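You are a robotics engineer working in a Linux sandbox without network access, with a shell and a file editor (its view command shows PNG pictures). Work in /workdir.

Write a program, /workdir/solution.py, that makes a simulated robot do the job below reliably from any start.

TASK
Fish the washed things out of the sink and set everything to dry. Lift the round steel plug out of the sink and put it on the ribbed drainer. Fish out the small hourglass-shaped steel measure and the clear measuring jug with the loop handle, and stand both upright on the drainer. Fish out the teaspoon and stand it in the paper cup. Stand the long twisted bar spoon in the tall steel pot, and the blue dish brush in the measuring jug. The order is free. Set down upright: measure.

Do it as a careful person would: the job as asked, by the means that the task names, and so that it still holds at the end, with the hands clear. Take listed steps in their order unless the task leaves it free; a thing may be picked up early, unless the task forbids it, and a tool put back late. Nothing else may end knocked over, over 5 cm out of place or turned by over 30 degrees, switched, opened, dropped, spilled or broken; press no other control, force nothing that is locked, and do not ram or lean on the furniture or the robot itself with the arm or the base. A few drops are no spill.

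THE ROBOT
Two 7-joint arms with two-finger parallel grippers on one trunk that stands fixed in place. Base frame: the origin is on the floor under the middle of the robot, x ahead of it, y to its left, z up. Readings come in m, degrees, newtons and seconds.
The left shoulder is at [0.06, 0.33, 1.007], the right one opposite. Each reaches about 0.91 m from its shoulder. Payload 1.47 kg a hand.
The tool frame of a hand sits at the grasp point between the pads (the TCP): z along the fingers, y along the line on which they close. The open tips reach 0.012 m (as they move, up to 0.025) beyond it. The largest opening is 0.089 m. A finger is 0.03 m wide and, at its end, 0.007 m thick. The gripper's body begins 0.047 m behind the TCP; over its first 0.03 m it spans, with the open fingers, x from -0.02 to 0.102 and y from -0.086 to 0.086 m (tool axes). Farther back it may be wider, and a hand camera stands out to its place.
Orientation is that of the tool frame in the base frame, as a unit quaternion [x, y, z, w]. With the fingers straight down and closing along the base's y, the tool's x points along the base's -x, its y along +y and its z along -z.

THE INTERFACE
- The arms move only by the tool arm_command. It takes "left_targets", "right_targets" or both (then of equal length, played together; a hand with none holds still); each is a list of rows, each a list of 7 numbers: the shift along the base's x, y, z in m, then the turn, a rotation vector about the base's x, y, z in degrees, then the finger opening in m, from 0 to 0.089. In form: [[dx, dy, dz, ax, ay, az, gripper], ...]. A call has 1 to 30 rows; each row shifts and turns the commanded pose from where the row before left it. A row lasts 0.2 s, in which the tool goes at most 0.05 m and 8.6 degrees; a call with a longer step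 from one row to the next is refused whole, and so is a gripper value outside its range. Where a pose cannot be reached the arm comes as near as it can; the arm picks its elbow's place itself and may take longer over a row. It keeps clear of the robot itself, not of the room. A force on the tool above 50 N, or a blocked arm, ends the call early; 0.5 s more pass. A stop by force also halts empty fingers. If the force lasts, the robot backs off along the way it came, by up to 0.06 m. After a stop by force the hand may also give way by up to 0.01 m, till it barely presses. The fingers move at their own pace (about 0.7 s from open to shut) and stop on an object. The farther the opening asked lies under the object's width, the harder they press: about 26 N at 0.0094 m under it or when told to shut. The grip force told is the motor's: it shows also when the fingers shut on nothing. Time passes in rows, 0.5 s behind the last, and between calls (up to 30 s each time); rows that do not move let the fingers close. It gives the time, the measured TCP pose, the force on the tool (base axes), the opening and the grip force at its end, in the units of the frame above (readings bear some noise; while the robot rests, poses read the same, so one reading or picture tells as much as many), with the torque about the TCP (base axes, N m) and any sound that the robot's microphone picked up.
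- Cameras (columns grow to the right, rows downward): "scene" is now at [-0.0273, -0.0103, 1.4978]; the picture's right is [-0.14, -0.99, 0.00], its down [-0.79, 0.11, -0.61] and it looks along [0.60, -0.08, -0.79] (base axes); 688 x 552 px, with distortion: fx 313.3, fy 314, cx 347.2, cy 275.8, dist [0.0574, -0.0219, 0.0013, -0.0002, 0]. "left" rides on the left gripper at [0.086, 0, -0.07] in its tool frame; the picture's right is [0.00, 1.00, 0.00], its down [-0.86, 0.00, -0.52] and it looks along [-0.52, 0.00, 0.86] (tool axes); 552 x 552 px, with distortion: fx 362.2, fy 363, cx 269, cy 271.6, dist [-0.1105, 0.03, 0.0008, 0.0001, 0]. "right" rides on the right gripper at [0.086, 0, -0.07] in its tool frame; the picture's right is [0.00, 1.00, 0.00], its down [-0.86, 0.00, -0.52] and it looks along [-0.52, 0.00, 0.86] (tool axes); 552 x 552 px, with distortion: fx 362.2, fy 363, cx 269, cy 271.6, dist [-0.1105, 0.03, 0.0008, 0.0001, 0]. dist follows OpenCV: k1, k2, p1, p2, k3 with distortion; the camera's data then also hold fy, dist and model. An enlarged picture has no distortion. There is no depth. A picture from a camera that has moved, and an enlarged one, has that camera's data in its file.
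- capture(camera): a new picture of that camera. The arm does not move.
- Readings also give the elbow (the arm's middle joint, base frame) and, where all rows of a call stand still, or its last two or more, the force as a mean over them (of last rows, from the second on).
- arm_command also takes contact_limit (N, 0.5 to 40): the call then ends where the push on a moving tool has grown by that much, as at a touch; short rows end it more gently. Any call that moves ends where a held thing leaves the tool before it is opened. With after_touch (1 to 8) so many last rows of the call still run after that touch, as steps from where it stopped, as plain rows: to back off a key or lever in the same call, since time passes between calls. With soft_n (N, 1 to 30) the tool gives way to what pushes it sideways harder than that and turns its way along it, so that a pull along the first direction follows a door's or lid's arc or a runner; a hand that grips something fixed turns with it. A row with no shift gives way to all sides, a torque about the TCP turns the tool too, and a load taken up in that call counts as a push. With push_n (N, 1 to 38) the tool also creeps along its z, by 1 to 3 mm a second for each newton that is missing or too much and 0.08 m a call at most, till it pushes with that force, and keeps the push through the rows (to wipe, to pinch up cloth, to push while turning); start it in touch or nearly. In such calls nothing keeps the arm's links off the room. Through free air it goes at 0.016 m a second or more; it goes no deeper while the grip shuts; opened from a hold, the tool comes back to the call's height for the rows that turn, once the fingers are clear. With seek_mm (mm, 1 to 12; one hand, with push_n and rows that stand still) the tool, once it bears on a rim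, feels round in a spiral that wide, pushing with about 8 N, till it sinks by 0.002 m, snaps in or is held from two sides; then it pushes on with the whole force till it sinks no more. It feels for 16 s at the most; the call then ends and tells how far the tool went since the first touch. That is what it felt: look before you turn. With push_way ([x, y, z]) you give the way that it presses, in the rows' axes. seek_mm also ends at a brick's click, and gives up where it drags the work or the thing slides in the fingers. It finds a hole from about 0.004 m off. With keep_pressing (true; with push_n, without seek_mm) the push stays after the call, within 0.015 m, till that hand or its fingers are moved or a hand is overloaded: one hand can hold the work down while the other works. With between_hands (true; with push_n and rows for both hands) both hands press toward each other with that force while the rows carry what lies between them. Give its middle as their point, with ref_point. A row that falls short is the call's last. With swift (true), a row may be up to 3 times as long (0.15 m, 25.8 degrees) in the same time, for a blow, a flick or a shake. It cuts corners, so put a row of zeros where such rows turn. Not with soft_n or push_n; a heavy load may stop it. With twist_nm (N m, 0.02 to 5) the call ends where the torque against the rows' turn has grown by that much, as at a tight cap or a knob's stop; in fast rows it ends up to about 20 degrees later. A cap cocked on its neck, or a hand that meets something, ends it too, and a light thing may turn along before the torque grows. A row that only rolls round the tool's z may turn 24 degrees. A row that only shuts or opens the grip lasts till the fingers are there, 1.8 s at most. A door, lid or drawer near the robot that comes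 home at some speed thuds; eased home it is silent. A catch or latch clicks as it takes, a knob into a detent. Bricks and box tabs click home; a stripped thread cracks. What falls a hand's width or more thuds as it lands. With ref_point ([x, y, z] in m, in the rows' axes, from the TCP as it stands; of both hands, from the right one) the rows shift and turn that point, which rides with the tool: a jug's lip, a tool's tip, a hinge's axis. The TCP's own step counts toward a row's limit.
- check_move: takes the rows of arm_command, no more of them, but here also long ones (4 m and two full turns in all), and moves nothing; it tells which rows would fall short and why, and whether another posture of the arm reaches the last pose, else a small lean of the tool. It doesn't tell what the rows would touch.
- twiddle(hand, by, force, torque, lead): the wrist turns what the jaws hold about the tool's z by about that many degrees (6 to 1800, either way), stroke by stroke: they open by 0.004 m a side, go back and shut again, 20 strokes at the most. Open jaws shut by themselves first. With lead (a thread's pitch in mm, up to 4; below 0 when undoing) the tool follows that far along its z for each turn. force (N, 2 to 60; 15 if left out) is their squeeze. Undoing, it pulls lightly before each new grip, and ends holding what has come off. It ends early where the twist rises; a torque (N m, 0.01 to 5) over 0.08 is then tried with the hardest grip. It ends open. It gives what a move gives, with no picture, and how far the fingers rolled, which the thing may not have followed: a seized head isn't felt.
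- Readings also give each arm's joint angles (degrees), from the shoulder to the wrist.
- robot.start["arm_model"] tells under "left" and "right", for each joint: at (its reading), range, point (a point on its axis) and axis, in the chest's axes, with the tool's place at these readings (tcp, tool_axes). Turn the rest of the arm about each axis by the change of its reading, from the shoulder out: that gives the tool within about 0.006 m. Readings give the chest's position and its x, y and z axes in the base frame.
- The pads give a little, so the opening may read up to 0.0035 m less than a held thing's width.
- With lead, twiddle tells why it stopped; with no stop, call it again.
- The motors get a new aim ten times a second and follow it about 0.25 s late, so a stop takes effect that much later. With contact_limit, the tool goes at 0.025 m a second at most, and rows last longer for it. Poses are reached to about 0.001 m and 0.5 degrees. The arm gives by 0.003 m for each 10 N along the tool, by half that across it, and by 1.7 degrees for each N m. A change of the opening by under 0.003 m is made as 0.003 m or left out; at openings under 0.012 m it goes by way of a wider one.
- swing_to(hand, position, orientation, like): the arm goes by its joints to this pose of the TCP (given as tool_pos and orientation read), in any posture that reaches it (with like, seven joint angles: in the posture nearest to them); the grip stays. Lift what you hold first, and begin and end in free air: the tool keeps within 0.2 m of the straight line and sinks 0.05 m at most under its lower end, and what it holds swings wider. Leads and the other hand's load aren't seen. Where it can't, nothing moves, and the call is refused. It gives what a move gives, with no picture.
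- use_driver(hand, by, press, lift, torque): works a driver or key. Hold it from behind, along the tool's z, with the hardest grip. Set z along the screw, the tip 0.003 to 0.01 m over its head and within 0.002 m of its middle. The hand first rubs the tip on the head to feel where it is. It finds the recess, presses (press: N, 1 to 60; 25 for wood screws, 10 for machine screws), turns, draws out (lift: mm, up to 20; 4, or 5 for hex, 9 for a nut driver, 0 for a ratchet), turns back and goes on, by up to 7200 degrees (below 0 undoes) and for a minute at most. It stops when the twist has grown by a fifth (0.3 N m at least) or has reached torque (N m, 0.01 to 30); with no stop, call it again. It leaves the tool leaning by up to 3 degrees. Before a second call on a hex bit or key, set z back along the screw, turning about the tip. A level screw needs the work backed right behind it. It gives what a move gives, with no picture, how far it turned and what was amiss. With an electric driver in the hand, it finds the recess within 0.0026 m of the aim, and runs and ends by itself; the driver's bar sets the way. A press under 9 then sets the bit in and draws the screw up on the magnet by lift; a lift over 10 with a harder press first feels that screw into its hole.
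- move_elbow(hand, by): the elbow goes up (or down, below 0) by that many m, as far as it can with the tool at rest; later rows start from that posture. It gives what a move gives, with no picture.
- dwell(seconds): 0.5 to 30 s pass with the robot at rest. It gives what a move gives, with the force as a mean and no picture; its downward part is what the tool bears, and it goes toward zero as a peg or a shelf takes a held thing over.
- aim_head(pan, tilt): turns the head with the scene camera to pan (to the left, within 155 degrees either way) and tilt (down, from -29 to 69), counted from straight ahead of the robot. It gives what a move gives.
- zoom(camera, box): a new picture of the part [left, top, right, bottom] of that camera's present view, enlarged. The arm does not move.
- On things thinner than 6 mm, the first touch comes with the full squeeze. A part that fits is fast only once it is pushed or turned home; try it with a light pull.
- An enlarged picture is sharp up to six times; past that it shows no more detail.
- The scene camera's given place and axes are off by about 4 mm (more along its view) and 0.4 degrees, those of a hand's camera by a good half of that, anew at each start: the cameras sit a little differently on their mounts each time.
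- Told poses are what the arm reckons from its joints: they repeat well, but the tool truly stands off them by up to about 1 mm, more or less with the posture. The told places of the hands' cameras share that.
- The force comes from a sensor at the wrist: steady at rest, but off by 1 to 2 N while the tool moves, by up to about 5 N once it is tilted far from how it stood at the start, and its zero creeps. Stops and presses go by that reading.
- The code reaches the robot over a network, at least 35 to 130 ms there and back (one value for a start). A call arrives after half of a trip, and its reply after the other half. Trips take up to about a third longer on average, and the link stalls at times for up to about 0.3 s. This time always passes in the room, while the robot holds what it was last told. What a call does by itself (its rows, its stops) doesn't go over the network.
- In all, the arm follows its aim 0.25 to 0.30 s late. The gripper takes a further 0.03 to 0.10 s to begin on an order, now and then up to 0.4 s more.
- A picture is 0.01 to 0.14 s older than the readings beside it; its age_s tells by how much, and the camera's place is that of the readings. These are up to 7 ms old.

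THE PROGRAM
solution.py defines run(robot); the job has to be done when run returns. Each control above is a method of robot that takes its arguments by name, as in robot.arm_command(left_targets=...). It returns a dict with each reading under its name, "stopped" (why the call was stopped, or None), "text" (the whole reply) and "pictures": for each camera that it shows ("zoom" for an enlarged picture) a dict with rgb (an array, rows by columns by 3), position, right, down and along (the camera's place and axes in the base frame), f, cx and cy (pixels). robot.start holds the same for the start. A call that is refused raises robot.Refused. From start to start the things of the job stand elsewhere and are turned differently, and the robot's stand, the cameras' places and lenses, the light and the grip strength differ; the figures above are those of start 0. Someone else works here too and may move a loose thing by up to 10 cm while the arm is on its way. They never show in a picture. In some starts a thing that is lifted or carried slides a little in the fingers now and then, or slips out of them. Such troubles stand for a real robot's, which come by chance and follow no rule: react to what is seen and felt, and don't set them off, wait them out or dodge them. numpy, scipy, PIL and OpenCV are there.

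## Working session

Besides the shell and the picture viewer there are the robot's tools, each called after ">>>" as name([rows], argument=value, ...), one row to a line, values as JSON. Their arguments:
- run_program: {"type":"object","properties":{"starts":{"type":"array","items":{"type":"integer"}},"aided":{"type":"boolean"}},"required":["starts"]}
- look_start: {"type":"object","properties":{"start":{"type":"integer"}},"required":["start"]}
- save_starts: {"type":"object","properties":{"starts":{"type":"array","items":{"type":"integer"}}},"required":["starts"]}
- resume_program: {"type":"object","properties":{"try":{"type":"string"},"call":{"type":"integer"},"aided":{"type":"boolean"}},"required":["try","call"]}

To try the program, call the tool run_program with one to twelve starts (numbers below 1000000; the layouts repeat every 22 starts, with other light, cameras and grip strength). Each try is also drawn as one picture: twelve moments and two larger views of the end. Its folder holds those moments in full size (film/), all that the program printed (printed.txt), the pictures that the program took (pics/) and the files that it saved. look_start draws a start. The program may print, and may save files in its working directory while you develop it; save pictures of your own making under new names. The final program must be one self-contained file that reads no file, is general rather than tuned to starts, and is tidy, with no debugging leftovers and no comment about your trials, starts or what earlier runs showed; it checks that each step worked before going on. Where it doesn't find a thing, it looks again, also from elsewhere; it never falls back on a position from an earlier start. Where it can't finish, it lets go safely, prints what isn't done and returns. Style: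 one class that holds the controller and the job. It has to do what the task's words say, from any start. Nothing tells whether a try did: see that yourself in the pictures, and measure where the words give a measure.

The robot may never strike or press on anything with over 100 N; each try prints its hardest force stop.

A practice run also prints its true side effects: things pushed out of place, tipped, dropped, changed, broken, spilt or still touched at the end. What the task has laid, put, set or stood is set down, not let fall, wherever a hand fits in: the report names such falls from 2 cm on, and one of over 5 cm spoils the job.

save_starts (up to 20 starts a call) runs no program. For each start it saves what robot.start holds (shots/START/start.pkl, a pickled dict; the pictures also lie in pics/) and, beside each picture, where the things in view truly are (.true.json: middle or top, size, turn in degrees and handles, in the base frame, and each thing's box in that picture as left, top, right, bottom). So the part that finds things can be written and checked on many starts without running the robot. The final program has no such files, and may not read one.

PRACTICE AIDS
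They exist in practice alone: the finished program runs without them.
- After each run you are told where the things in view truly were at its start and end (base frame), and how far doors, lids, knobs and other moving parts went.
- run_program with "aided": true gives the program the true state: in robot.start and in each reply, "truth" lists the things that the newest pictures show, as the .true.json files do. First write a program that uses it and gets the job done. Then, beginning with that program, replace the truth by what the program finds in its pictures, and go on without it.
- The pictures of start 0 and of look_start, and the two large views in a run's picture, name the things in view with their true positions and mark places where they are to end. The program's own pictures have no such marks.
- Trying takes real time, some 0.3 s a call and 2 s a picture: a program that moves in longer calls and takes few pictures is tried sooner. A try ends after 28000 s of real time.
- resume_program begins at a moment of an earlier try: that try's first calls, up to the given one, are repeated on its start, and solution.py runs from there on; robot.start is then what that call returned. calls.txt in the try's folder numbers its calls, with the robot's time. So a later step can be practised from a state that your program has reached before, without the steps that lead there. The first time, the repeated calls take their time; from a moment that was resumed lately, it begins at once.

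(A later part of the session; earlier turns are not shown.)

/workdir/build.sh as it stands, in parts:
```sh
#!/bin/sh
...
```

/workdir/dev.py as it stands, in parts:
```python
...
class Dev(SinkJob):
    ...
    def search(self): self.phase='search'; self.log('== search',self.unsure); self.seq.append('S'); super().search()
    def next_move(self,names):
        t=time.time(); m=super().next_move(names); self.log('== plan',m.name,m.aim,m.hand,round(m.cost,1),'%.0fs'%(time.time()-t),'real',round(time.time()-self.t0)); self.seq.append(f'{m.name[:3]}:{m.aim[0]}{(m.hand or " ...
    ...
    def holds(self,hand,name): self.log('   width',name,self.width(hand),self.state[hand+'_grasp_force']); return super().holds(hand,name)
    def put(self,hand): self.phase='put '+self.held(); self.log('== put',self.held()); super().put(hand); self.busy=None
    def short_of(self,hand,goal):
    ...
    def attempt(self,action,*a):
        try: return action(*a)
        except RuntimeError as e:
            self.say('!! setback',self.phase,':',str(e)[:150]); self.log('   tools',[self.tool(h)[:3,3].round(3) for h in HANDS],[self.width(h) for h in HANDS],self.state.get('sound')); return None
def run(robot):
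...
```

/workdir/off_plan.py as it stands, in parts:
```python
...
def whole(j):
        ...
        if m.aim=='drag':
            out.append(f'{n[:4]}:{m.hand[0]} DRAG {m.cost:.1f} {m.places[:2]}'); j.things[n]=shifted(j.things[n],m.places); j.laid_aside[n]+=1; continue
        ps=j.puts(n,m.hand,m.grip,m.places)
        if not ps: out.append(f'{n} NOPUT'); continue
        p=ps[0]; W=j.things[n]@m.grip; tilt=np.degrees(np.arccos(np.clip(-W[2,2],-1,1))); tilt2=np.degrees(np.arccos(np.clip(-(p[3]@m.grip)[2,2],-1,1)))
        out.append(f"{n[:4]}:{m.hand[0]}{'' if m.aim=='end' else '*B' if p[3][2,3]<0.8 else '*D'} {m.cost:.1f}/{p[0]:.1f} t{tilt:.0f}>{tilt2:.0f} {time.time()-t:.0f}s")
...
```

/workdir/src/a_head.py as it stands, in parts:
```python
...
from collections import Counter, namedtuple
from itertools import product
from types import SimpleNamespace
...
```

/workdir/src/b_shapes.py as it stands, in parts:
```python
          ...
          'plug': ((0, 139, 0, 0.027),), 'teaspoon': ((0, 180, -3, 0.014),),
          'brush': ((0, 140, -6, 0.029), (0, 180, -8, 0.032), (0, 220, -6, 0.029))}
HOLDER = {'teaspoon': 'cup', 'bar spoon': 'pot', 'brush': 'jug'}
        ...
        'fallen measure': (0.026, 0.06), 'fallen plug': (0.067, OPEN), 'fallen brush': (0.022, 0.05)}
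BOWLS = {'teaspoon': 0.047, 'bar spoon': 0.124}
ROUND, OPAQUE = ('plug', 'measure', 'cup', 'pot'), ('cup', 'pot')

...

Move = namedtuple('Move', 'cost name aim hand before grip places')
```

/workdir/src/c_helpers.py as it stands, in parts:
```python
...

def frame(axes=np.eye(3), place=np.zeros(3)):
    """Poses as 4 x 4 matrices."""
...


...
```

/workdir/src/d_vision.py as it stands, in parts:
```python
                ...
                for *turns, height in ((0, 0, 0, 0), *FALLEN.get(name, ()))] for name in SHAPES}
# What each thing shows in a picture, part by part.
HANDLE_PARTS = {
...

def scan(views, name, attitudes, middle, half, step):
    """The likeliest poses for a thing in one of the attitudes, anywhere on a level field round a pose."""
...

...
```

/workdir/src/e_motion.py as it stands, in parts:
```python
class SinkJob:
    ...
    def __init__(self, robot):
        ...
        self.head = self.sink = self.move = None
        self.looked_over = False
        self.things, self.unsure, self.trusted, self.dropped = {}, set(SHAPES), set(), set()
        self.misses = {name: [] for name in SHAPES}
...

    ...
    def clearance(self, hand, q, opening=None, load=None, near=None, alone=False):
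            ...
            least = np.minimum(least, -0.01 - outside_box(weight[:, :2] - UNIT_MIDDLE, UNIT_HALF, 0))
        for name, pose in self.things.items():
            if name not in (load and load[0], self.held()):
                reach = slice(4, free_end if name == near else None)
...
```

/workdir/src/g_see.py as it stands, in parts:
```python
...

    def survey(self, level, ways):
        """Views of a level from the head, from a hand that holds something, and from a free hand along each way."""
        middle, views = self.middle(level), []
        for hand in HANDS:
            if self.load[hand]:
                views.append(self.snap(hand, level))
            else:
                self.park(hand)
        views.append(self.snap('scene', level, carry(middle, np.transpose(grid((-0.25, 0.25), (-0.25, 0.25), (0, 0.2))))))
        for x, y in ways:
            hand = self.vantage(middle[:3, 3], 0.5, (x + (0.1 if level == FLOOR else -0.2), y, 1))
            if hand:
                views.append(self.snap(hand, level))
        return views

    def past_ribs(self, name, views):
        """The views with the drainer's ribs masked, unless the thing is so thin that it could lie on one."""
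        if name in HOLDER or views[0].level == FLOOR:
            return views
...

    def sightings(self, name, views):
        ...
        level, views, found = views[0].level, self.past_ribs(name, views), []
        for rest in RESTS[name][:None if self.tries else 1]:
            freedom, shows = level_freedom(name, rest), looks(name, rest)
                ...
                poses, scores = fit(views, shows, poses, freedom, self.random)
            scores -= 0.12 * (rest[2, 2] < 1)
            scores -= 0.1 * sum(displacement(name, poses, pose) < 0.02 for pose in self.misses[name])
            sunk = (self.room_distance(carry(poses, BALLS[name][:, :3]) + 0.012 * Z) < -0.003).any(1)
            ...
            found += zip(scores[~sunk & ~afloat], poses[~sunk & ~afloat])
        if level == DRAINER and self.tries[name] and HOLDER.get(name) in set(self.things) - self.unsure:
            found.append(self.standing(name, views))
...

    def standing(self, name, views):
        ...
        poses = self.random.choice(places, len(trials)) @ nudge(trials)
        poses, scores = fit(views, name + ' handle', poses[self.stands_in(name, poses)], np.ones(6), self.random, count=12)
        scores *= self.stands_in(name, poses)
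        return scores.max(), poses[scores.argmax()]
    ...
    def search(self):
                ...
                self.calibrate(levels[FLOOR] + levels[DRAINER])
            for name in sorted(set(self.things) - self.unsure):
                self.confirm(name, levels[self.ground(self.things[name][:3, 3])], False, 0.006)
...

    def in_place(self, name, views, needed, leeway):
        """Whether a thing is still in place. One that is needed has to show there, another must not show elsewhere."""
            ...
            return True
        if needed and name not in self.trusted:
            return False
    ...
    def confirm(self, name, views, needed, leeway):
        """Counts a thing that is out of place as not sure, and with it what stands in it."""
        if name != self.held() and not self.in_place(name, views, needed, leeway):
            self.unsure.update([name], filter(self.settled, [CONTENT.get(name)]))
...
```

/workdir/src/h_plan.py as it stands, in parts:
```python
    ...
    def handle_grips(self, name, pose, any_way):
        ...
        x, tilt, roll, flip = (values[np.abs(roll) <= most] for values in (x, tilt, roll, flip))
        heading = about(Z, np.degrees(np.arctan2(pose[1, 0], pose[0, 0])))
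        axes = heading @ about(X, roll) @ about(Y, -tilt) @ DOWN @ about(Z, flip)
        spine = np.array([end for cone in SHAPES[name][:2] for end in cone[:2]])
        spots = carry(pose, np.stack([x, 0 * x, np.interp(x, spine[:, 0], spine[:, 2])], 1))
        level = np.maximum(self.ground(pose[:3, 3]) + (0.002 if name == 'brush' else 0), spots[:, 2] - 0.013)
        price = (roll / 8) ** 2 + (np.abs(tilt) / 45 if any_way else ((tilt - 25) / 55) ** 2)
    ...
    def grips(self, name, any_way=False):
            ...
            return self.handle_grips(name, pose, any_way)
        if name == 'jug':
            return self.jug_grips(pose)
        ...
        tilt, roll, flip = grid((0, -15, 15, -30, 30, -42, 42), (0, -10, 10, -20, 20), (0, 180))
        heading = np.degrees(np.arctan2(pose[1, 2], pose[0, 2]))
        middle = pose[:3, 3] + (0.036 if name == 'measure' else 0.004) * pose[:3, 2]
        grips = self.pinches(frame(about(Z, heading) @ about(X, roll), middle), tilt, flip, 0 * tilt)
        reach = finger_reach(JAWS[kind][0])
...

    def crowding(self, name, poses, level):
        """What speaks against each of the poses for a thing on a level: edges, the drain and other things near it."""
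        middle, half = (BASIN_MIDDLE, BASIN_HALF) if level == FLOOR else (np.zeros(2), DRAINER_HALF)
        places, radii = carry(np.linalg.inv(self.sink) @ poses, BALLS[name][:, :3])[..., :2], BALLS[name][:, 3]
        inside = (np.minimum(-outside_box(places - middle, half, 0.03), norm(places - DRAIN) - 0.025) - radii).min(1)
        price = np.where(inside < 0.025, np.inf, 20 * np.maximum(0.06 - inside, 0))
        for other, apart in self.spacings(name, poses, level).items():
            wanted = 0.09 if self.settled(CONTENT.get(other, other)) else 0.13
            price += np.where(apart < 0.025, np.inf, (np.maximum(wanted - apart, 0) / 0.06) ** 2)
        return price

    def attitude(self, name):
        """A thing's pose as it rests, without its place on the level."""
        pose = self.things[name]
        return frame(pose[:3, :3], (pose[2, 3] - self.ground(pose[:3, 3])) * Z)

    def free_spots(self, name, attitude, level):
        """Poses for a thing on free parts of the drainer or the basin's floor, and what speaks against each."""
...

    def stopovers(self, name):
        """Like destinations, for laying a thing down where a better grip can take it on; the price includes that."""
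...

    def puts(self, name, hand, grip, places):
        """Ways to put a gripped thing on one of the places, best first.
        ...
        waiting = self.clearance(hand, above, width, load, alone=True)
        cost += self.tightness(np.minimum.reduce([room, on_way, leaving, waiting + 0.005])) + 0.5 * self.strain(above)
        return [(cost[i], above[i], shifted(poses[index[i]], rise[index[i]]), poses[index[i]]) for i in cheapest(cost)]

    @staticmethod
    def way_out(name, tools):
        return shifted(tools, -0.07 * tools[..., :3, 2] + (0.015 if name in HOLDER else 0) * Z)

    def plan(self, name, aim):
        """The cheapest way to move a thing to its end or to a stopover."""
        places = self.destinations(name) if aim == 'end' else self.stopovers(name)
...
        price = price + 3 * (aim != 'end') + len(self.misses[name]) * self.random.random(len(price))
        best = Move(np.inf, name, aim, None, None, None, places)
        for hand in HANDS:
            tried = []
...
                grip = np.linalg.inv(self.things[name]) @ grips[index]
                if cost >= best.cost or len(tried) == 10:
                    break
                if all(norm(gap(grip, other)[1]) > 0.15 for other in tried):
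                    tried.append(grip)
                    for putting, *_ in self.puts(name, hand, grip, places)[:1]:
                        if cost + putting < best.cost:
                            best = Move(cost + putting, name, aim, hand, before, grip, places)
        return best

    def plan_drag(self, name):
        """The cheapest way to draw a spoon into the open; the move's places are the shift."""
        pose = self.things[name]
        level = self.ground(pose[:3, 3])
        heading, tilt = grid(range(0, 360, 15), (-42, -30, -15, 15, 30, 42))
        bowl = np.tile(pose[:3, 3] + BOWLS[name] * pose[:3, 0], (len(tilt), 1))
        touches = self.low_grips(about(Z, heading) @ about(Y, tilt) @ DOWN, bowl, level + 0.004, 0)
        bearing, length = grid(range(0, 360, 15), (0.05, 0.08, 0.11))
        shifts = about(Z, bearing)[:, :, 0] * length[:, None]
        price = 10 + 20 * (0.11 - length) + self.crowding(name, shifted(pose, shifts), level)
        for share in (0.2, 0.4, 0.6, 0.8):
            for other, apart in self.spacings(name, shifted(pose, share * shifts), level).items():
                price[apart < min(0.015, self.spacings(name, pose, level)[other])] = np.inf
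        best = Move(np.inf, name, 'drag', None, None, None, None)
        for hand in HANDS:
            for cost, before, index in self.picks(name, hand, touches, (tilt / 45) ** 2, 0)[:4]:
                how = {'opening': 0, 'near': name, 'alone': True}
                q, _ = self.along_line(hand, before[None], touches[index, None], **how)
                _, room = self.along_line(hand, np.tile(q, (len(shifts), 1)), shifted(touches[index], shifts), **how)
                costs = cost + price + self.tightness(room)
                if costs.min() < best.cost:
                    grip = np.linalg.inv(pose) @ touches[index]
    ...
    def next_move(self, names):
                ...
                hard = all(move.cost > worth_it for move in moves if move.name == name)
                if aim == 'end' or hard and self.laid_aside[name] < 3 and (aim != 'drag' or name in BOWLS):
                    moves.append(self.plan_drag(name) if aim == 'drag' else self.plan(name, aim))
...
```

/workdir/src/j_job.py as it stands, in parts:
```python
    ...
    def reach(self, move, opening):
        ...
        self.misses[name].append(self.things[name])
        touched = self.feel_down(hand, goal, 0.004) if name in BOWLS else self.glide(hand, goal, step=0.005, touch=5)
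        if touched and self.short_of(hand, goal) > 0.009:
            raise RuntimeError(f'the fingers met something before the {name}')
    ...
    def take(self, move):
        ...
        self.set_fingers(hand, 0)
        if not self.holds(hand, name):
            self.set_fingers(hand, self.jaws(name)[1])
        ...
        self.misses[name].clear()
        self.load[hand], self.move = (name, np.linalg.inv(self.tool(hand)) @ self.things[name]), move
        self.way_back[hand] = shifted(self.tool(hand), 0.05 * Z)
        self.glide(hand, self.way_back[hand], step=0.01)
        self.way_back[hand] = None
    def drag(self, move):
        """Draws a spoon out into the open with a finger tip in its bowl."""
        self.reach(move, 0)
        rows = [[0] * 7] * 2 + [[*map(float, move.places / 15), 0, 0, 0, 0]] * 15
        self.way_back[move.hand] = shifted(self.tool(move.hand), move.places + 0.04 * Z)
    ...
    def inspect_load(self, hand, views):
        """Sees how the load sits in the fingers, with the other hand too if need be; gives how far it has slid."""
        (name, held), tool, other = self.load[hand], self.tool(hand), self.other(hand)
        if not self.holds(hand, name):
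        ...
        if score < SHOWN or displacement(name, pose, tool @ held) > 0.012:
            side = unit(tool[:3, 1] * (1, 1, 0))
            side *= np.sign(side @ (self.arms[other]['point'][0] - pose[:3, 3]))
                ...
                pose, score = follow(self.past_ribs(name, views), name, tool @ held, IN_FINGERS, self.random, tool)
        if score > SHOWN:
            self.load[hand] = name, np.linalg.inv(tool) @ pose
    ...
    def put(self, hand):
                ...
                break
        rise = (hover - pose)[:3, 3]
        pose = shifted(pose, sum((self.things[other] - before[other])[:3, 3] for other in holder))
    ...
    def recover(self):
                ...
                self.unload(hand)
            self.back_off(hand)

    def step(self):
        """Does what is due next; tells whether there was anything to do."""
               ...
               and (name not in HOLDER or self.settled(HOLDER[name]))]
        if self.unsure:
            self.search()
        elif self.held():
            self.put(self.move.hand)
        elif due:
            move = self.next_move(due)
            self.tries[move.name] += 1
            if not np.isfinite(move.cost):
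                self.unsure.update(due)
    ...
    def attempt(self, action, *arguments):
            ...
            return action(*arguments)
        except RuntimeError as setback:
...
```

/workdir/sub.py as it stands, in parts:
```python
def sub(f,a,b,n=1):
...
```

```bash
cd /workdir; awk '$1>220 && $1<372' runs/019_start53/log.txt | grep -v "follow [^p]\|pic\|sight" | cut -c1-200 | head -60; python - <<'E'
import pickle,numpy as np
I=pickle.load(open('/workdir/runs/019_start53/index.pkl','rb')); o=None
for d in I:
    t=d['T'].get('raw plug')
    if t and t['centre']!=o: o=t['centre']; print(round(d['state']['time_s']),o,t['tilt'])
E
```

```text
 221.1     swing right 11.4s to [0.292 0.186 1.027]
 225.0 !! setback reach plug : CHAOS dropped plug from 0.10 over 0.895
 225.0    tools [array([0.283, 0.486, 1.328]), array([0.292, 0.186, 1.026])] [0.0888, 0.0] None
 226.6    width plug 0.0 12.8
 229.3 == search {'plug'}
 234.5     swing right 5.2s to [ 0.284 -0.486  1.328]
 239.1     swing right 2.0s to [ 0.466 -0.371  1.012]
 240.7     swing right 1.6s to [ 0.445 -0.569  1.005]
 242.5     swing right 1.8s to [ 0.284 -0.486  1.328]
 244.4     swing left 1.9s to [0.362 0.208 1.255]
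 246.3     swing left 1.9s to [ 0.382 -0.008  1.28 ]
 246.3    locate plug [-2 -2  0] tilt 0/0  
 246.3 == plan plug end right 2.1 4s real 628
 255.8     swing left 9.5s to [0.283 0.486 1.328]
 262.3     swing right 5.1s to [0.3   0.187 1.023]
 262.3       follow plug  n2 s 0.80 shift 1.7 err [ 0 -2  0] tilt 0/0 was [-2 -2  0] tilt 0/0
 264.9 !! MOVED plug in reach plug [0.301, 0.19, 0.908] 87.0 0 -> [0.313, 0.104, 0.908] 87.0 0
 264.9       follow plug  n2 s 0.19 shift 1.1 err [-12  83   0] tilt 0/0 was [-12  84   0] tilt 0/0
 264.9 !! setback reach plug : not where expected: plug
 264.9    tools [array([0.283, 0.486, 1.328]), array([0.3  , 0.189, 0.967])] [0.0888, 0.0499] None
 271.1 == search {'plug'}
 276.2     swing right 5.1s to [ 0.284 -0.486  1.328]
 280.6     swing right 2.8s to [ 0.466 -0.372  1.013]
 282.9     swing right 2.3s to [ 0.446 -0.567  1.004]
 284.8     swing right 1.9s to [ 0.284 -0.485  1.328]
 286.6     swing left 1.8s to [0.362 0.208 1.255]
 288.5     swing left 1.9s to [0.283 0.486 1.329]
 291.1     swing right 2.6s to [ 0.358 -0.034  1.266]
 291.1    locate plug [-1 -1  0] tilt 0/0  
 291.1 == plan plug end right 2.1 4s real 725
 300.6     swing right 2.2s to [0.312 0.103 1.022]
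 300.6       follow plug  n2 s 0.98 shift 1.2 err [ 0 -2  0] tilt 0/0 was [-1 -1  0] tilt 0/0
 302.4       follow plug  n2 s 0.93 shift 0.3 err [ 0 -2  0] tilt 0/0 was [ 0 -2  0] tilt 0/0
 304.7    reached [0.2 0.8 0.8] tool tilt 0
 306.1    width plug 0.0208 22.1
 307.9 == put plug
 308.7 !! setback put plug : the right arm stopped: stopped (right hand): the held thing left the tool; the commanded pose is now the measured one
 308.7    tools [array([0.283, 0.486, 1.329]), array([0.313, 0.103, 0.983])] [0.0888, 0.0] None
 310.3    width plug 0.0 18.2
 313.1 == search {'plug'}
 317.2     swing right 4.1s to [ 0.284 -0.486  1.328]
 321.8     swing right 2.1s to [ 0.467 -0.371  1.012]
 323.5     swing right 1.7s to [ 0.446 -0.569  1.004]
 325.3     swing right 1.8s to [ 0.283 -0.486  1.329]
 327.2     swing left 1.9s to [0.361 0.208 1.255]
 329.0     swing left 1.8s to [0.283 0.486 1.328]
 330.8     swing right 1.8s to [ 0.358 -0.034  1.266]
 330.8    locate plug [-1 -1  0] tilt 0/0  
 330.8 == plan plug end right 2.1 4s real 821
 340.4     swing right 2.0s to [0.31  0.104 1.022]
 340.4       follow plug  n2 s 0.96 shift 1.0 err [-1 -1  0] tilt 0/0 was [-1 -1  0] tilt 0/0
 342.4       follow plug  n2 s 0.93 shift 0.1 err [-1 -1  0] tilt 0/0 was [-1 -1  0] tilt 0/0
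 344.7    reached [0.2 0.4 0.1] tool tilt 0
 346.1    width plug 0.0204 21.7
 347.9 == put plug
 349.7     swing right 1.8s to [0.305 0.219 0.993]
 349.7    width plug 0.0204 21.7
 349.7       follow plug held n2 s 0.62 shift 2.2 err [-2 -2  1] tilt 0/0 was [-1 -1  0] tilt 0/0
 356.7     stop arm_command stopped in row 9 (right hand): the force on the tool changed by as much as was asked; the commanded pose now lies on the row's line, as far along as the tool got None [[0.2
 356.7    short [-0.5  0.2  1. ] w 0.0204
9 [0.498, -0.456, 0.63] 0
234 [0.301, 0.19, 0.908] 0
265 [0.313, 0.104, 0.908] 0
317 [0.312, 0.104, 0.908] 0
350 [0.305, 0.219, 0.968] 0
360 [0.306, 0.221, 0.908] 0
```

```bash
cd /workdir; cat > /tmp/t.py <<'E'
exec(open('/workdir/jugtest.py').read())
out={}
for r in sorted(glob.glob('/workdir/runs/01[579]_*/index.pkl')):
    I,j=restore(os.path.dirname(r))
    for k,d in enumerate(I[:-1]):
        L=[l for l in d['load'].values() if l]
        if d['tag'].startswith('put') and L and L[0][0] in HOLDER and d['cam']!='scene' and d['load'][d['cam']] and I[k+1]['cam']=='scene':
            h=HOLDER[L[0][0]]
            if h not in d['things'] or h not in d['T']: continue
            P=d['things'][h]
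            j.state={**j.state,**d['state']}
            if norm((j.tool(d['cam'])-P)[:2,3])>0.2 or j.tool(d['cam'])[2,3]<1.02: continue
            V=[dview(j,e) for e in I[k:k+2]]; V=j.past_ribs(h,V)
            w=[support(v,MODELS[h][0],P[None],0.003)[1].mean() for v in V]
            p,s=follow(V,h,P,0.008*level_freedom(h,P),j.random)
            out.setdefault(h,[]).append((round(sum(w),2),'%.1f+%.1f:%.2f/%d/%d'%(*w,s,1000*displacement(h,p,P),1000*norm((p-d['T'][h])[:2,3]))))
for h,v in out.items(): print(h,' '.join(x for _,x in sorted(v)))
E
python /tmp/t.py
```

```text
jug 0.0+0.0:0.32/11/12 0.1+0.4:0.77/2/3 0.1+0.4:0.83/1/3 0.1+0.5:0.69/0/0 0.1+0.5:0.95/2/1 0.1+0.5:0.94/0/0 0.1+0.6:1.01/0/1 0.1+0.6:0.91/1/0 0.1+0.6:1.04/0/1 0.0+0.6:1.01/1/1 0.1+0.5:0.71/1/1 0.0+0.7:0.52/1/262 0.1+0.6:0.95/0/1 0.2+0.5:0.66/1/1 0.0+0.7:0.49/3/264 0.0+0.7:0.75/1/1 0.2+0.5:0.88/1/1 0.1+0.7:1.22/0/2 0.1+0.7:1.19/0/2
pot 0.0+0.4:0.89/0/0 0.0+0.5:0.50/0/0 0.1+0.4:0.98/0/0 0.0+0.6:1.06/1/1 0.1+0.6:1.05/1/1 0.0+0.7:1.10/0/1 0.0+0.7:1.03/0/2 0.0+0.7:1.07/0/1 0.0+0.7:1.08/0/1 0.0+0.7:0.92/2/2 0.0+0.7:0.90/1/1 0.0+0.7:1.09/0/1 0.0+0.7:1.13/0/1 0.2+0.6:1.03/0/1
cup 0.0+0.0:0.27/6/4 0.0+0.0:0.32/5/3 0.0+0.0:0.36/4/4 0.0+0.0:0.29/3/3 0.0+0.1:0.38/2/3 0.3+0.1:0.84/2/0 0.0+0.5:0.66/0/1 0.0+0.5:0.68/0/0 0.1+0.5:0.80/0/0 0.0+0.6:0.89/0/0 0.0+0.6:0.94/0/0 0.1+0.6:0.89/0/2 0.0+0.6:1.00/1/1 0.2+0.4:0.94/0/3 0.3+0.6:0.84/0/0 0.3+0.6:1.04/0/1
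```

```bash
cd /workdir; cat > /tmp/ed.py <<'E'
exec(open('/workdir/sub.py').read())
sub(B,"""          'brush': ((0, 140, -6, 0.029), (0, 180, -8, 0.032), (0, 220, -6, 0.029))}""",
"""          'brush': ((0, 100, -3, 0.0195), (0, 140, -6, 0.029), (0, 180, -8, 0.032), (0, 220, -6, 0.029),
                    (0, 260, -3, 0.0195))}""")
sub(B,"BOWLS = {'teaspoon': 0.047, 'bar spoon': 0.124}\n","""# Where a finger tip bears on a lying thing to drag it: a point of the thing, and the height above that.
DRAGS = {'teaspoon': ((0.047, 0, 0.004), 0), 'bar spoon': ((0.124, 0, 0.004), 0), 'brush': ((-0.03, 0, 0.017), 0.008),
         'jug': ((0, 0, 0.08), 0.053), 'measure': ((0, 0, 0.036), 0.011)}
""")
sub(B,"ROUND, OPAQUE = ('plug', 'measure', 'cup', 'pot'), ('cup', 'pot')","ROUND, OPAQUE, SPOONS = ('plug', 'measure', 'cup', 'pot'), ('cup', 'pot'), ('teaspoon', 'bar spoon')")
sub(V,"# What each thing shows","""PROPPED = {name: [frame(axes, (BALLS[name][:, 3] - BALLS[name][:, :3] @ axes[2]).max() * Z)
                  for axes in about(Y, np.outer((6, 12, 19, 27, 36), (-1, 1)).ravel())] for name in HOLDER}
# What each thing shows""")
sub(V,"def scan(",'''def in_sight(views, name, pose):
    """Whether the views would show a fair part of a thing at a pose."""
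    return sum(support(view, MODELS[name][0], pose[None], 0.003)[1].mean() for view in views) > 0.3


def scan(''')
sub(G,"if name in HOLDER or views[0].level == FLOOR","if name in SPOONS or views[0].level == FLOOR")
between(G,"        for rest in RESTS[name][:None","            if name == 'jug':",'''        rests = RESTS[name] + (PROPPED.get(name, []) if len(views) > 3 else [])
        for rest in rests if self.tries else rests[:1]:
            freedom, shows, fallen = level_freedom(name, rest), looks(name, rest), rest[2, 2] < 1
            headings = frame(about(Z, np.arange(0, 360, np.degrees(0.0045 / SPAN[name]) if freedom[5] else 360)))
            poses = scan(views, shows, headings @ rest, self.middle(level), (0.3, 0.3), 0.003)
            poses, scores = fit(views, shows, poses, np.ones(6) if fallen and name in HOLDER else freedom, self.random)
''')
sub(G,"""            scores -= 0.12 * (rest[2, 2] < 1)
            scores -= 0.1 * sum(""","""            scores -= 0.12 * fallen + 0.1 * sum(""")
sub(G,"""        poses, scores = fit(views, name + ' handle', poses[self.stands_in(name, poses)], np.ones(6), self.random, count=12)
""","""        poses = np.r_[places, poses[self.stands_in(name, poses)]]
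        poses, scores = fit(views, name + ' handle', poses, np.ones(6), self.random, count=12)
""")
sub(G,"""        if level == DRAINER and self.tries[name] and HOLDER.get(name) in set(self.things) - self.unsure:""",
"""        if level == DRAINER and self.tries[name] and name in HOLDER and self.settled(HOLDER[name]):""")
between(G,"    def survey","    def past_ribs",'''    def survey(self, level, ways):
        """Views of a level from the head, and from a hand along each way."""
        middle = self.middle(level)
        for hand in HANDS:
            self.park(hand)
        views = [self.snap('scene', level, carry(middle, np.transpose(grid((-0.25, 0.25), (-0.25, 0.25), (0, 0.2)))))]
        for x, y in ways:
            hand = self.vantage(middle[:3, 3], 0.5, (x + (0.1 if level == FLOOR else -0.2), y, 1))
            if hand:
                views.append(self.snap(hand, level))
        return views

''')
sub(G,"    def in_place",'''    def side_view(self, hand, target):
        """A view from the other hand of what a loaded hand hides, in a list that is empty if there is none to be had."""
        other, side = self.other(hand), unit(self.tool(hand)[:3, 1] * (1, 1, 0))
        side *= np.sign(side @ (self.arms[other]['point'][0] - target))
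        views = [self.snap(other, self.ground(target))] if self.vantage(target, 0.4, side + 0.8 * Z, [other]) else []
        self.park(other)
        return views

    def in_place''')
sub(G,"if needed and name not in self.trusted:","if needed and name not in self.trusted and in_sight(views, name, believed):")
between(G,"        for name, pose in self.things.items():\n            if name in needed","",'''        doubted = set(self.unsure)
        for name, pose in self.things.items():
            if name in needed or around is not None and norm(pose[:3, 3] - (*around[:2], views[0].level)) < 0.25:
                self.confirm(name, views, name in needed, leeway)
        if self.unsure - doubted:
            raise RuntimeError('not where expected: ' + ', '.join(sorted(self.unsure - doubted)))
''')
sub(G,"if name != self.held() and not self.in_place","if name != self.held() and name not in self.unsure and not self.in_place")
sub(G,"for name in sorted(set(self.things) - self.unsure):","for name in self.things:")
# planning
sub(H,"""        heading = about(Z, np.degrees(np.arctan2(pose[1, 0], pose[0, 0])))
        axes = heading @ about(X, roll) @ about(Y, -tilt) @ DOWN @ about(Z, flip)
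        spine = np.array([end for cone in SHAPES[name][:2] for end in cone[:2]])
""","""        spine = np.array([end for cone in SHAPES[name][:2] for end in cone[:2]])
        axes = heading(pose[:3, :3] @ (spine[1] - spine[0])) @ about(X, roll) @ about(Y, -tilt) @ DOWN @ about(Z, flip)
""")
sub(H,"""        heading = np.degrees(np.arctan2(pose[1, 2], pose[0, 2]))
""","")
sub(H,"frame(about(Z, heading) @ about(X, roll), middle)","frame(heading(pose[:3, 2]) @ about(X, roll), middle)")
s=open('/workdir/src/'+H).read()
import re
s=re.sub(r'\bheading(?=,| =|\))','bearing',s); open('/workdir/src/'+H,'w').write(s)
sub(C,"def frame(",'''def heading(way):
    """The turn about the vertical that points x along a way, as seen from above."""
    return turn(np.arctan2(way[1], way[0]) * Z)


def frame(''')
between(H,"    def attitude","    def free_spots",'''    def attitude(self, name):
        """The way of resting on a level that is nearest to how a thing last lay."""
        return max(RESTS[name], key=lambda rest: rest[2, :3] @ self.things[name][2, :3])

''')
sub(H,"""            wanted = 0.09 if self.settled(CONTENT.get(other, other)) else 0.13
""","""            wanted = 0.2 if other in self.unsure else 0.09 if self.settled(CONTENT.get(other, other)) else 0.13
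""")
between(H,'        """The cheapest way to draw a spoon','        bearing, length = grid','''        """The cheapest way to draw a lying thing into the open; the move's places are the shift."""
        pose, (point, height) = self.things[name], DRAGS[name]
        level, spot = self.ground(pose[:3, 3]), carry(pose, np.array([point]))[0]
        bearing, tilt = grid(range(0, 360, 15), (-42, -30, -15, 15, 30, 42))
        touches = self.low_grips(about(Z, bearing) @ about(Y, tilt) @ DOWN, spot, spot[2] + height, 0)
''')
sub(H,"""                if aim == 'end' or hard and self.laid_aside[name] < 3 and (aim != 'drag' or name in BOWLS):""",
"""                lying = name in HOLDER or name in DRAGS and self.things[name][2, 2] < 0.5
                if aim == 'end' or hard and self.laid_aside[name] < 4 and (aim != 'drag' or lying):""")
sub(H,"""        cost += self.tightness(np.minimum.reduce([room, on_way, leaving, waiting + 0.005])) + 0.5 * self.strain(above)
""","""        cost += self.tightness(np.minimum.reduce([room, on_way, leaving, waiting + 0.005])) + 0.5 * self.strain(above)
        if near in self.things:
            (arms, radii), points = self.robot_balls(hand, above), carry(self.things[near], BALLS[near][:, :3])
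            cost += [2 * self.blocked(HEAD_BALLS[0, :3], points, (arm, radii)).mean() ** 2 for arm in arms]
""")
# handling
sub(J,"""        touched = self.feel_down(hand, goal, 0.004) if name in BOWLS else self.glide(hand, goal, step=0.005, touch=5)
        if touched and self.short_of(hand, goal) > 0.009:""","""        feel = name in SPOONS or move.aim == 'drag'
        touched = self.feel_down(hand, goal, 0.004) if feel else self.glide(hand, goal, step=0.005, touch=5)
        if touched and self.short_of(hand, goal) > (0.015 if move.aim == 'drag' else 0.009):""")
sub(J,"Draws a spoon out into the open with a finger tip in its bowl.","Draws a thing out into the open with a finger tip pressed on it.")
sub(J,"self.things[name]), move\n","self.things[name]), move\n        self.stalls = 0\n")
sub(E,"        self.looked_over = False\n","        self.looked_over, self.stalls = False, 0\n")
between(J,"        (name, held), tool, other =","        if not self.holds","        (name, held), tool = self.load[hand], self.tool(hand)\n")
between(J,"            side = unit(tool[:3, 1]","        if score > SHOWN:",'''            views = views + self.side_view(hand, (tool @ held)[:3, 3])
            pose, score = follow(self.past_ribs(name, views), name, tool @ held, IN_FINGERS, self.random, tool)
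''')
between(J,"    def put(","        rise = (hover",'''    def choose_put(self, hand):
        """The best way to put the load down, and whether that is where it is to end."""
        name, grip = self.load[hand][0], np.linalg.inv(self.load[hand][1])
        final = self.move.aim == 'end' and not self.unsure and self.stalls < 3
        options = final and self.puts(name, hand, grip, self.destinations(name))
        if not options:
            final, options = False, self.puts(name, hand, grip, self.stopovers(name))
        if not options:
            raise RuntimeError(f'there is no place for the {name} with this grip')
        return options[0], final

    def put(self, hand):
        """Sets the load down where it is to go, or else where it can be taken up anew."""
        name = self.held()
        self.park(self.other(hand))
        for _ in range(3):
            (_, above, hover, pose), final = self.choose_put(hand)
            holder = [HOLDER[name]] if final and name in HOLDER else []
            self.swing(hand, above)
            views, before = self.glance(hand, pose[:3, 3]), dict(self.things)
            if holder and not in_sight(views, *holder, self.things[HOLDER[name]]):
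                views += self.side_view(hand, self.things[HOLDER[name]][:3, 3] + 0.1 * Z)
            slid = self.inspect_load(hand, views)
            self.check(views, holder, pose[:3, 3])
            if slid < 0.008:
                break
''')
sub(J,"""        if self.unsure:
            self.search()
        elif self.held():
            self.put(self.move.hand)
""","""        if self.held():
            self.stalls += 1
            (self.put if self.stalls < 6 else self.let_go)(self.move.hand)
        elif self.unsure:
            self.search()
""")
sub(J,"except RuntimeError as setback:","except (RuntimeError, LookupError, ValueError) as setback:")
for f in ('dev.py','dev_base.py','chaos.py'):
    sub('/workdir/'+f,"        except RuntimeError as e:\n            self.say('!! setback'","        except (LookupError,ValueError): self.say('!! BUG',traceback.format_exc()[-500:]); return None\n        except RuntimeError as e:\n            self.say('!! setback'")
E
python /tmp/ed.py; grep -n "BOWLS\|heading" src/*.py | cut -c1-140; ./build.sh final
cat > off_state.py <<'E'
exec(open('/workdir/off_fall.py').read().split("if __name__")[0])
def last(r,k=-1):
    I,j=restore('/workdir/runs/'+r); d=[d for d in I if not any(d['load'].values())][k]; j.sink,j.things,j.unsure=d['sink'],dict(d['things']),set()
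    for h in HANDS: j.state[h+'_joint angles']=np.degrees(PARKED)
    return j
if __name__=='__main__':
    for r in sys.argv[1:]: print(r,whole(last(r)),flush=True)
E
python off_state.py 019_start57 019_start58
```

```text
src/c_helpers.py:13:def heading(way):
src/d_vision.py:264:    """How a thing can be told to shift and turn on a level: a round one that stands has no heading."""
src/g_see.py:104:            headings = frame(about(Z, np.arange(0, 360, np.degrees(0.0045 / SPAN[name]) if freedom[5] else 360)))
src/g_see.py:105:            poses = scan(views, shows, headings @ rest, self.middle(level), (0.3, 0.3), 0.003)
src/g_see.py:108:                poses = (poses[cheapest(-scores, 3), None] @ headings).reshape(-1, 4, 4)
src/h_plan.py:53:        axes = heading(pose[:3, :3] @ (spine[1] - spine[0])) @ about(X, roll) @ about(Y, -tilt) @ DOWN @ about(Z, flip)
src/h_plan.py:90:        grips = self.pinches(frame(heading(pose[:3, 2]) @ about(X, roll), middle), tilt, flip, 0 * tilt)
1583 solution.pyTraceback (most recent call last):
  File "/workdir/off_state.py", line 1, in <module>
    exec(open('/workdir/off_fall.py').read().split("if __name__")[0])
    ~~~~^^^^^^^^^^^^^^^^^^^^^^^^^^^^^^^^^^^^^^^^^^^^^^^^^^^^^^^^^^^^^
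  File "<string>", line 2
    src=open('/workdir/off_plan.py').read(); exec(src[src.index('def whole'):src.index("
                                                                                       ^
SyntaxError: unterminated string literal (detected at line 2)
```

```bash
cd /workdir; sed -i 's/.split("if __name__")\[0\]/.split("\\nif __name__")[0]/' off_state.py; python off_state.py 019_start57 019_start58; sed -n '/def free_spots/,/def leaning/p' src/h_plan.py
```

```text
019_start57 jug:r DRAG 10.7 [0.106 0.028] | jug:l DRAG 10.7 [-0.11  0.  ] | jug:r DRAG 10.6 [-0.055 -0.095] | jug:l DRAG 10.5 [-0.   -0.11] | jug:r 6.8/5.8 t28>80 1s | brus:l 1.5/0.6 t4>108 1s
019_start58 FAIL ['jug', 'teaspoon']
    def free_spots(self, name, attitude, level):
        """Poses for a thing on free parts of the drainer or the basin's floor, and what speaks against each."""
        x, y, bearing = grid(np.arange(-0.2, 0.21, 0.025), np.arange(-0.175, 0.18, 0.025), range(0, 360, 30))
        poses = self.middle(level) @ frame(about(Z, bearing), np.stack([x, y, 0 * x], 1)) @ attitude
        price = self.crowding(name, poses, level)
        return poses[np.isfinite(price)], price[np.isfinite(price)]

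    def leaning_places(self, name):
```

```bash
cd /workdir; cat > /tmp/ed.py <<'E'
exec(open('/workdir/sub.py').read())
sub(H,"""        inside = (np.minimum(-outside_box(places - middle, half, 0.03), norm(places - DRAIN) - 0.025) - radii).min(1)
        price = np.where(inside < 0.025, np.inf, 20 * np.maximum(0.06 - inside, 0))
""","""        inside, off_drain = (-outside_box(places - middle, half, 0.03) - radii).min(1), (norm(places - DRAIN) - radii).min(1)
        price = np.where(inside < 0.025, np.inf, 20 * np.maximum(0.06 - inside, 0)) + np.interp(off_drain, (0.04, 0.055, 0.085), (8, 0.6, 0))
""")
between(H,"    def plan(","    def next_move",'''    def plan(self, name, aim):
        """The cheapest way to move a thing to its end or to a stopover."""
        places = self.destinations(name) if aim == 'end' else self.stopovers(name)
        grips, price = self.grips(name, aim != 'end')
        price = price + 3 * (aim != 'end') + len(self.misses[name]) * self.random.random(len(price))
        best = Move(np.inf, name, aim)
        for hand in HANDS:
            tried = []
            for cost, before, index in self.picks(name, hand, grips, price, self.jaws(name)[1]):
                grip = np.linalg.inv(self.things[name]) @ grips[index]
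                if cost >= best.cost or len(tried) == 10:
                    break
                if all(norm(gap(grip, other)[1]) > 0.15 for other in tried):
                    tried.append(grip)
                    for putting, *_ in self.puts(name, hand, grip, places)[:1]:
                        if cost + putting < best.cost:
                            best = Move(cost + putting, name, aim, hand, before, grip)
        return best

    def drags(self, name, shifts):
        """For each shift, the cheapest move that drags a lying thing by it."""
        pose, (point, height) = self.things[name], DRAGS[name]
        level, spot = self.ground(pose[:3, 3]), carry(pose, np.array([point]))[0]
        bearing, tilt = grid(range(0, 360, 15), (-42, -30, -15, 15, 30, 42))
        touches = self.low_grips(about(Z, bearing) @ about(Y, tilt) @ DOWN, spot, spot[2] + height, 0)
        price = 8 + np.minimum(0.5 * self.crowding(name, shifted(pose, shifts), level), 6)
        for share in (0.2, 0.4, 0.6, 0.8, 1):
            poses = shifted(pose, share * shifts)
            price[self.edge_gaps(name, poses, level) < min(0.02, *self.edge_gaps(name, pose[None], level) - 0.002)] = np.inf
            for other, apart in self.spacings(name, poses, level).items():
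                price[apart < min(0.015, self.spacings(name, pose, level)[other] - 0.002)] = np.inf
        moves, how = [Move(np.inf, name, 'drag')] * len(shifts), {'opening': 0, 'near': name, 'alone': True}
        for hand in HANDS:
            for cost, before, index in self.picks(name, hand, touches, (tilt / 45) ** 2, 0)[:4]:
                q, _ = self.along_line(hand, before[None], touches[index, None], **how)
                _, room = self.along_line(hand, np.tile(q, (len(shifts), 1)), shifted(touches[index], shifts), **how)
                for i, total in enumerate(cost + price + self.tightness(room)):
                    if total < moves[i].cost:
                        moves[i] = Move(total, name, 'drag', hand, before, np.linalg.inv(pose) @ touches[index], shifts[i])
        return moves

    def plan_drag(self, name):
        """The cheapest way to draw a lying thing to where it can be gripped, or else just into the open."""
        bearing, length = grid(range(0, 360, 15), (0.05, 0.08, 0.11))
        shifts = about(Z, bearing)[:, :, 0] * length[:, None]
        moves, pose, (grips, flaws) = self.drags(name, shifts), self.things[name], self.grips(name, True)
        costs = np.array([move.cost for move in moves]) + 20 * (0.11 - length)
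        index, grip = grid(cheapest(costs, 30), cheapest(flaws + 2 * self.random.random(len(flaws)), 100))
        onward = costs + 8
        self.things[name] = shifted(pose, 9 * Z)
        for hand in HANDS:
            for cost, _, i in self.picks(name, hand, shifted(grips[grip], shifts[index]), costs[index] + flaws[grip],
                                         self.jaws(name)[1]):
                onward[index[i]] = min(onward[index[i]], cost)
        self.things[name] = pose
        return moves[onward.argmin()]._replace(cost=onward.min())

''')
sub(H,"    def crowding(",'''    def edge_gaps(self, name, poses, level):
        """How far a thing at each of the poses keeps from the edge of a level."""
        middle, half = (BASIN_MIDDLE, BASIN_HALF) if level == FLOOR else (np.zeros(2), DRAINER_HALF)
        places = carry(np.linalg.inv(self.sink) @ poses, BALLS[name][:, :3])[..., :2]
        return (-outside_box(places - middle, half, 0.03) - BALLS[name][:, 3]).min(1)

    def crowding(''')
between(H,"        middle, half = (BASIN_MIDDLE, BASIN_HALF) if level == FLOOR else (np.zeros(2), DRAINER_HALF)\n        places, radii","        for other, apart",'''        inside = self.edge_gaps(name, poses, level)
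        off_drain = norm(carry(np.linalg.inv(self.sink) @ poses, BALLS[name][:, :3])[..., :2] - DRAIN).min(1)
        price = np.where(inside < 0.025, np.inf, 20 * np.maximum(0.06 - inside, 0))
        price += np.interp(off_drain, (0.045, 0.06, 0.09), (8, 0.6, 0))
''')
sub(B,"Move = namedtuple('Move', 'cost name aim hand before grip places')","Move = namedtuple('Move', 'cost name aim hand before grip shift', defaults=[None] * 4)")
sub(J,"move.places","move.shift",0)
sub('/workdir/off_plan.py',"m.places[:2]}'); j.things[n]=shifted(j.things[n],m.places)","m.shift[:2]}'); j.things[n]=shifted(j.things[n],m.shift)")
sub('/workdir/off_plan.py',"        ps=j.puts(n,m.hand,m.grip,m.places)\n        if not ps: out.append(f'{n} NOPUT'); continue\n        p=ps[0];","        j.move=m; j.load[m.hand]=(n,np.linalg.inv(m.grip))\n        try: p,fin=j.choose_put(m.hand)\n        except RuntimeError: out.append(f'{n} NOPUT'); continue\n        finally: j.load[m.hand]=None\n        if fin!=(m.aim=='end'): out.append('SWITCHED')\n       ")
E
python /tmp/ed.py; ./build.sh final; python off_state.py 019_start57 019_start58
```

```text
1603 solution.py
019_start57 jug:r DRAG 12.9 [-0.055 -0.095] | jug:r*D 11.2/5.3 t35>32 17s | jug:r 1.5/0.7 t76>20 4s | brus:l 1.1/0.3 t4>109 1s
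019_start58 jug:r DRAG 10.3 [-0.106 -0.028] | jug:r DRAG 9.1 [-0.028 -0.106] | jug:r DRAG 8.8 [ 0.028 -0.106] | jug:r DRAG 9.1 [-0.028  0.106] | teas:r*B 10.9/3.2 t31>31 15s | teas:r 2.7/2.4 t4>72 2s | FAIL ['jug']
```

```bash
cd /workdir; cat > /tmp/t.py <<'E'
exec(open('/workdir/off_state.py').read().split("\nif __name__")[0])
j=last('019_start58'); j.things['jug']=shifted(j.things['jug'],np.array([-0.106,-0.028,0]))
print({n:(p[:3,3]-j.sink[:3,3]).round(2) for n,p in j.things.items()}, j.things['jug'][:3,:3])
for k in range(2):
  D=j.destinations('jug'); print('dest',len(D[0]),np.sort(D[1])[:3]); print('lying spots',[len(j.free_spots('jug',j.attitude('jug'),l)[0]) for l in (FLOOR,DRAINER)])
  G,pr=j.grips('jug'); S=j.stopovers('jug'); print('stop',np.sort(S[1])[:5])
  for h in HANDS:
    P=j.picks('jug',h,G,pr,0.04); print(h,len(P))
    for c,b,i in P[:6]:
        g=np.linalg.inv(j.things['jug'])@G[i]; e=j.puts('jug',h,g,D); s=j.puts('jug',h,g,S)
        print('  %.1f'%c,g[:3,3],g[:3,2],'end',[round(x[0],1) for x in e[:1]],'stop',[round(x[0],1) for x in s[:1]])
  j.things['jug']=shifted(j.things['jug'],np.array([0,-0.13,0]))
E
python /tmp/t.py
```

```text
{'jug': array([-0.13, -0.5 ,  0.67]), 'pot': array([-0.01, -0.2 ,  0.89]), 'cup': array([-0.13,  0.01,  0.89]), 'measure': array([0.07, 0.13, 0.89]), 'plug': array([-0.15, -0.15,  0.89]), 'bar spoon': array([ 0.02, -0.22,  1.03]), 'teaspoon': array([ 0.08, -0.33,  0.62]), 'brush': array([ 0.07, -0.04,  0.89])} [[ 0.917 -0.399  0.023]
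 [ 0.004  0.067  0.998]
 [-0.399 -0.915  0.063]]
dest 36 [2.828 2.952 2.97 ]
lying spots [941, 0]
stop [20.14  20.309 20.314 20.373 20.413]
left 0
right 30
  1.2 [ 0.096 -0.02   0.078] [0.    0.94  0.342] end [] stop [np.float64(20.7)]
  1.2 [ 0.096 -0.02   0.078] [0.    0.94  0.342] end [] stop [np.float64(20.6)]
  1.2 [ 0.096 -0.02   0.078] [0.    0.94  0.342] end [] stop [np.float64(20.6)]
  1.2 [ 0.096 -0.02   0.078] [0.    0.94  0.342] end [] stop [np.float64(20.7)]
  1.3 [ 0.096 -0.02   0.078] [0.    0.94  0.342] end [] stop [np.float64(20.7)]
  1.3 [ 0.096 -0.02   0.078] [0.    0.94  0.342] end [] stop [np.float64(20.6)]
dest 36 [2.828 2.952 2.97 ]
lying spots [941, 0]
stop [20.14  20.309 20.314 20.373 20.413]
left 0
right 44
  0.8 [ 0.096 -0.02   0.053] [ 0.     0.985 -0.174] end [] stop [np.float64(20.7)]
  0.8 [ 0.096 -0.02   0.053] [ 0.     0.985 -0.174] end [] stop [np.float64(20.6)]
  0.8 [ 0.096 -0.019  0.068] [ 0.     0.985 -0.174] end [] stop [np.float64(20.6)]
  0.8 [ 0.096 -0.019  0.068] [ 0.     0.985 -0.174] end [] stop [np.float64(20.6)]
  0.9 [ 0.096 -0.02   0.053] [ 0.     0.985 -0.174] end [] stop [np.float64(20.6)]
  0.9 [ 0.096 -0.02   0.053] [ 0.     0.985 -0.174] end [] stop [np.float64(20.7)]
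```

```bash
cd /workdir; cat > /tmp/ed.py <<'E'
exec(open('/workdir/sub.py').read())
between(H,"    def stopovers","    def puts",'''    def onward_spots(self, name, attitude):
        """Free spots for a thing in an attitude on both levels, priced with the move that would take it on to its end."""
        poses, price = map(np.concatenate, zip(*(self.free_spots(name, attitude, level) for level in (DRAINER, FLOOR))))
        best = cheapest(price + 2 * self.random.random(len(price)), 500)
        poses, price, onward = poses[best], price[best], price[best] + 20
        with self.out_of_the_way(name, attitude) as pose:
            (grips, flaws), destinations = self.grips(name), self.destinations(name)
            for hand, i in product(HANDS, cheapest(flaws + 0.3 * self.random.random(len(flaws)), 10)):
                grip = np.linalg.inv(pose) @ grips[i]
                for putting, *_ in self.puts(name, hand, grip, destinations)[:1]:
                    for cost, _, spot in self.picks(name, hand, poses @ grip, price, self.jaws(name)[1]):
                        onward[spot] = min(onward[spot], cost + flaws[i] + putting)
        return poses, onward

    def stopovers(self, name):
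        """Like destinations, for laying a thing down where a better grip can take it on."""
        attitudes = [self.attitude(name)] + [frame()] * (name in ('jug', 'measure') and self.things[name][2, 2] < 0.5)
        poses, price = map(np.concatenate, zip(*(self.onward_spots(name, attitude) for attitude in attitudes)))
        return poses, price, np.tile(0.06 * Z, (len(poses), 1)), True

''')
sub(H,"    def free_spots(",'''    @contextmanager
    def out_of_the_way(self, name, attitude):
        """Plans as if a thing rested in an attitude on the drainer's level, but far off."""
        pose, self.things[name] = self.things[name], shifted(self.middle(DRAINER) @ attitude, 9 * X)
        try:
            yield self.things[name]
        finally:
            self.things[name] = pose

    def free_spots(''')
between(H,"        self.things[name] = shifted(pose, 9 * Z)\n        for hand in HANDS:\n            for cost, _, i","        return moves[onward",'''        with self.out_of_the_way(name, self.attitude(name)):
            for hand in HANDS:
                for cost, _, i in self.picks(name, hand, shifted(grips[grip], shifts[index]), costs[index] + flaws[grip],
                                             self.jaws(name)[1]):
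                    onward[index[i]] = min(onward[index[i]], cost)
''')
sub(H,"        moves, pose, (grips, flaws) = self.drags(name, shifts), self.things[name], self.grips(name, True)","        moves, (grips, flaws) = self.drags(name, shifts), self.grips(name, True)")
sub(A,"from itertools","from contextlib import contextmanager\nfrom itertools")
sub(J,"            self.back_off(hand)\n\n    def step","            self.back_off(hand)\n\n    def step")
E
python /tmp/ed.py; ./build.sh final; (python off_state.py 019_start57 019_start58 > /tmp/a.txt 2>&1; python off_fall.py p 44 45 46 47 48 49 >> /tmp/a.txt 2>&1) & timeout 570 python off_plan.py 0 1 2 3 4 5 6 7 8 9 10 11 12 13 14 15 16 17 18 19 20 21 > /tmp/b.txt 2>&1; wait; cat /tmp/a.txt; cat /tmp/b.txt | sed 's/ [0-9]*s\( |\|$\)/\1/g; s/\/[0-9.]* t[0-9]*>[0-9]*//g'
```

```text
1616 solution.py
Traceback (most recent call last):
  File "/workdir/off_state.py", line 7, in <module>
    for r in sys.argv[1:]: print(r,whole(last(r)),flush=True)
                                   ~~~~~^^^^^^^^^
  File "<string>", line 6, in whole
  File "<string>", line 1402, in next_move
  File "<string>", line 1340, in plan
  File "<string>", line 1301, in stopovers
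TypeError: can't multiply sequence by non-int of type 'numpy.bool'
Traceback (most recent call last):
  File "/workdir/off_fall.py", line 24, in <module>
    if 'p' in sys.argv[1]: print(s,whole(job(r)),flush=True)
                                   ~~~~~^^^^^^^^
  File "<string>", line 6, in whole
  File "<string>", line 1402, in next_move
  File "<string>", line 1340, in plan
  File "<string>", line 1301, in stopovers
TypeError: can't multiply sequence by non-int of type 'numpy.bool'
0 jug:r 1.9 | meas:r 1.6 | brus:l 2.0 | plug:r 4.4 | bar :l 1.4 | teas:r*B 7.3 | teas:r 3.9
1 jug:l 3.3 | meas:l 1.3 | brus:r 1.4 | plug:l 3.0 | bar :l 0.0 | teas:r DRAG 8.7 [-0.078 -0.078] | teas:r 2.3
2 jug:l 1.9 | meas:l 0.2 | plug:l 2.1 | teas:r 2.9 | brus:l 0.4 | bar :r 0.1
3 jug:r 4.2 | meas:l 3.1 | plug:l 3.9 | brus:l 0.2 | bar :l 0.4 | teas:r*B 10.3 | teas:l 3.3
4 jug:r 3.3 | plug:l 3.9 | teas:r 4.5 | brus:l 0.6 | bar :l 1.3 | meas:r 2.9
Traceback (most recent call last):
  File "/workdir/off_plan.py", line 43, in <module>
    for s in map(int,sys.argv[1:]): print(s,whole(setup(s)),flush=True)
                                            ~~~~~^^^^^^^^^^
  File "/workdir/off_plan.py", line 28, in whole
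    t=time.time(); m=j.next_move(names); n=m.name
                     ~~~~~~~~~~~^^^^^^^
  File "<string>", line 1402, in next_move
  File "<string>", line 1340, in plan
  File "<string>", line 1301, in stopovers
TypeError: can't multiply sequence by non-int of type 'numpy.bool'
```

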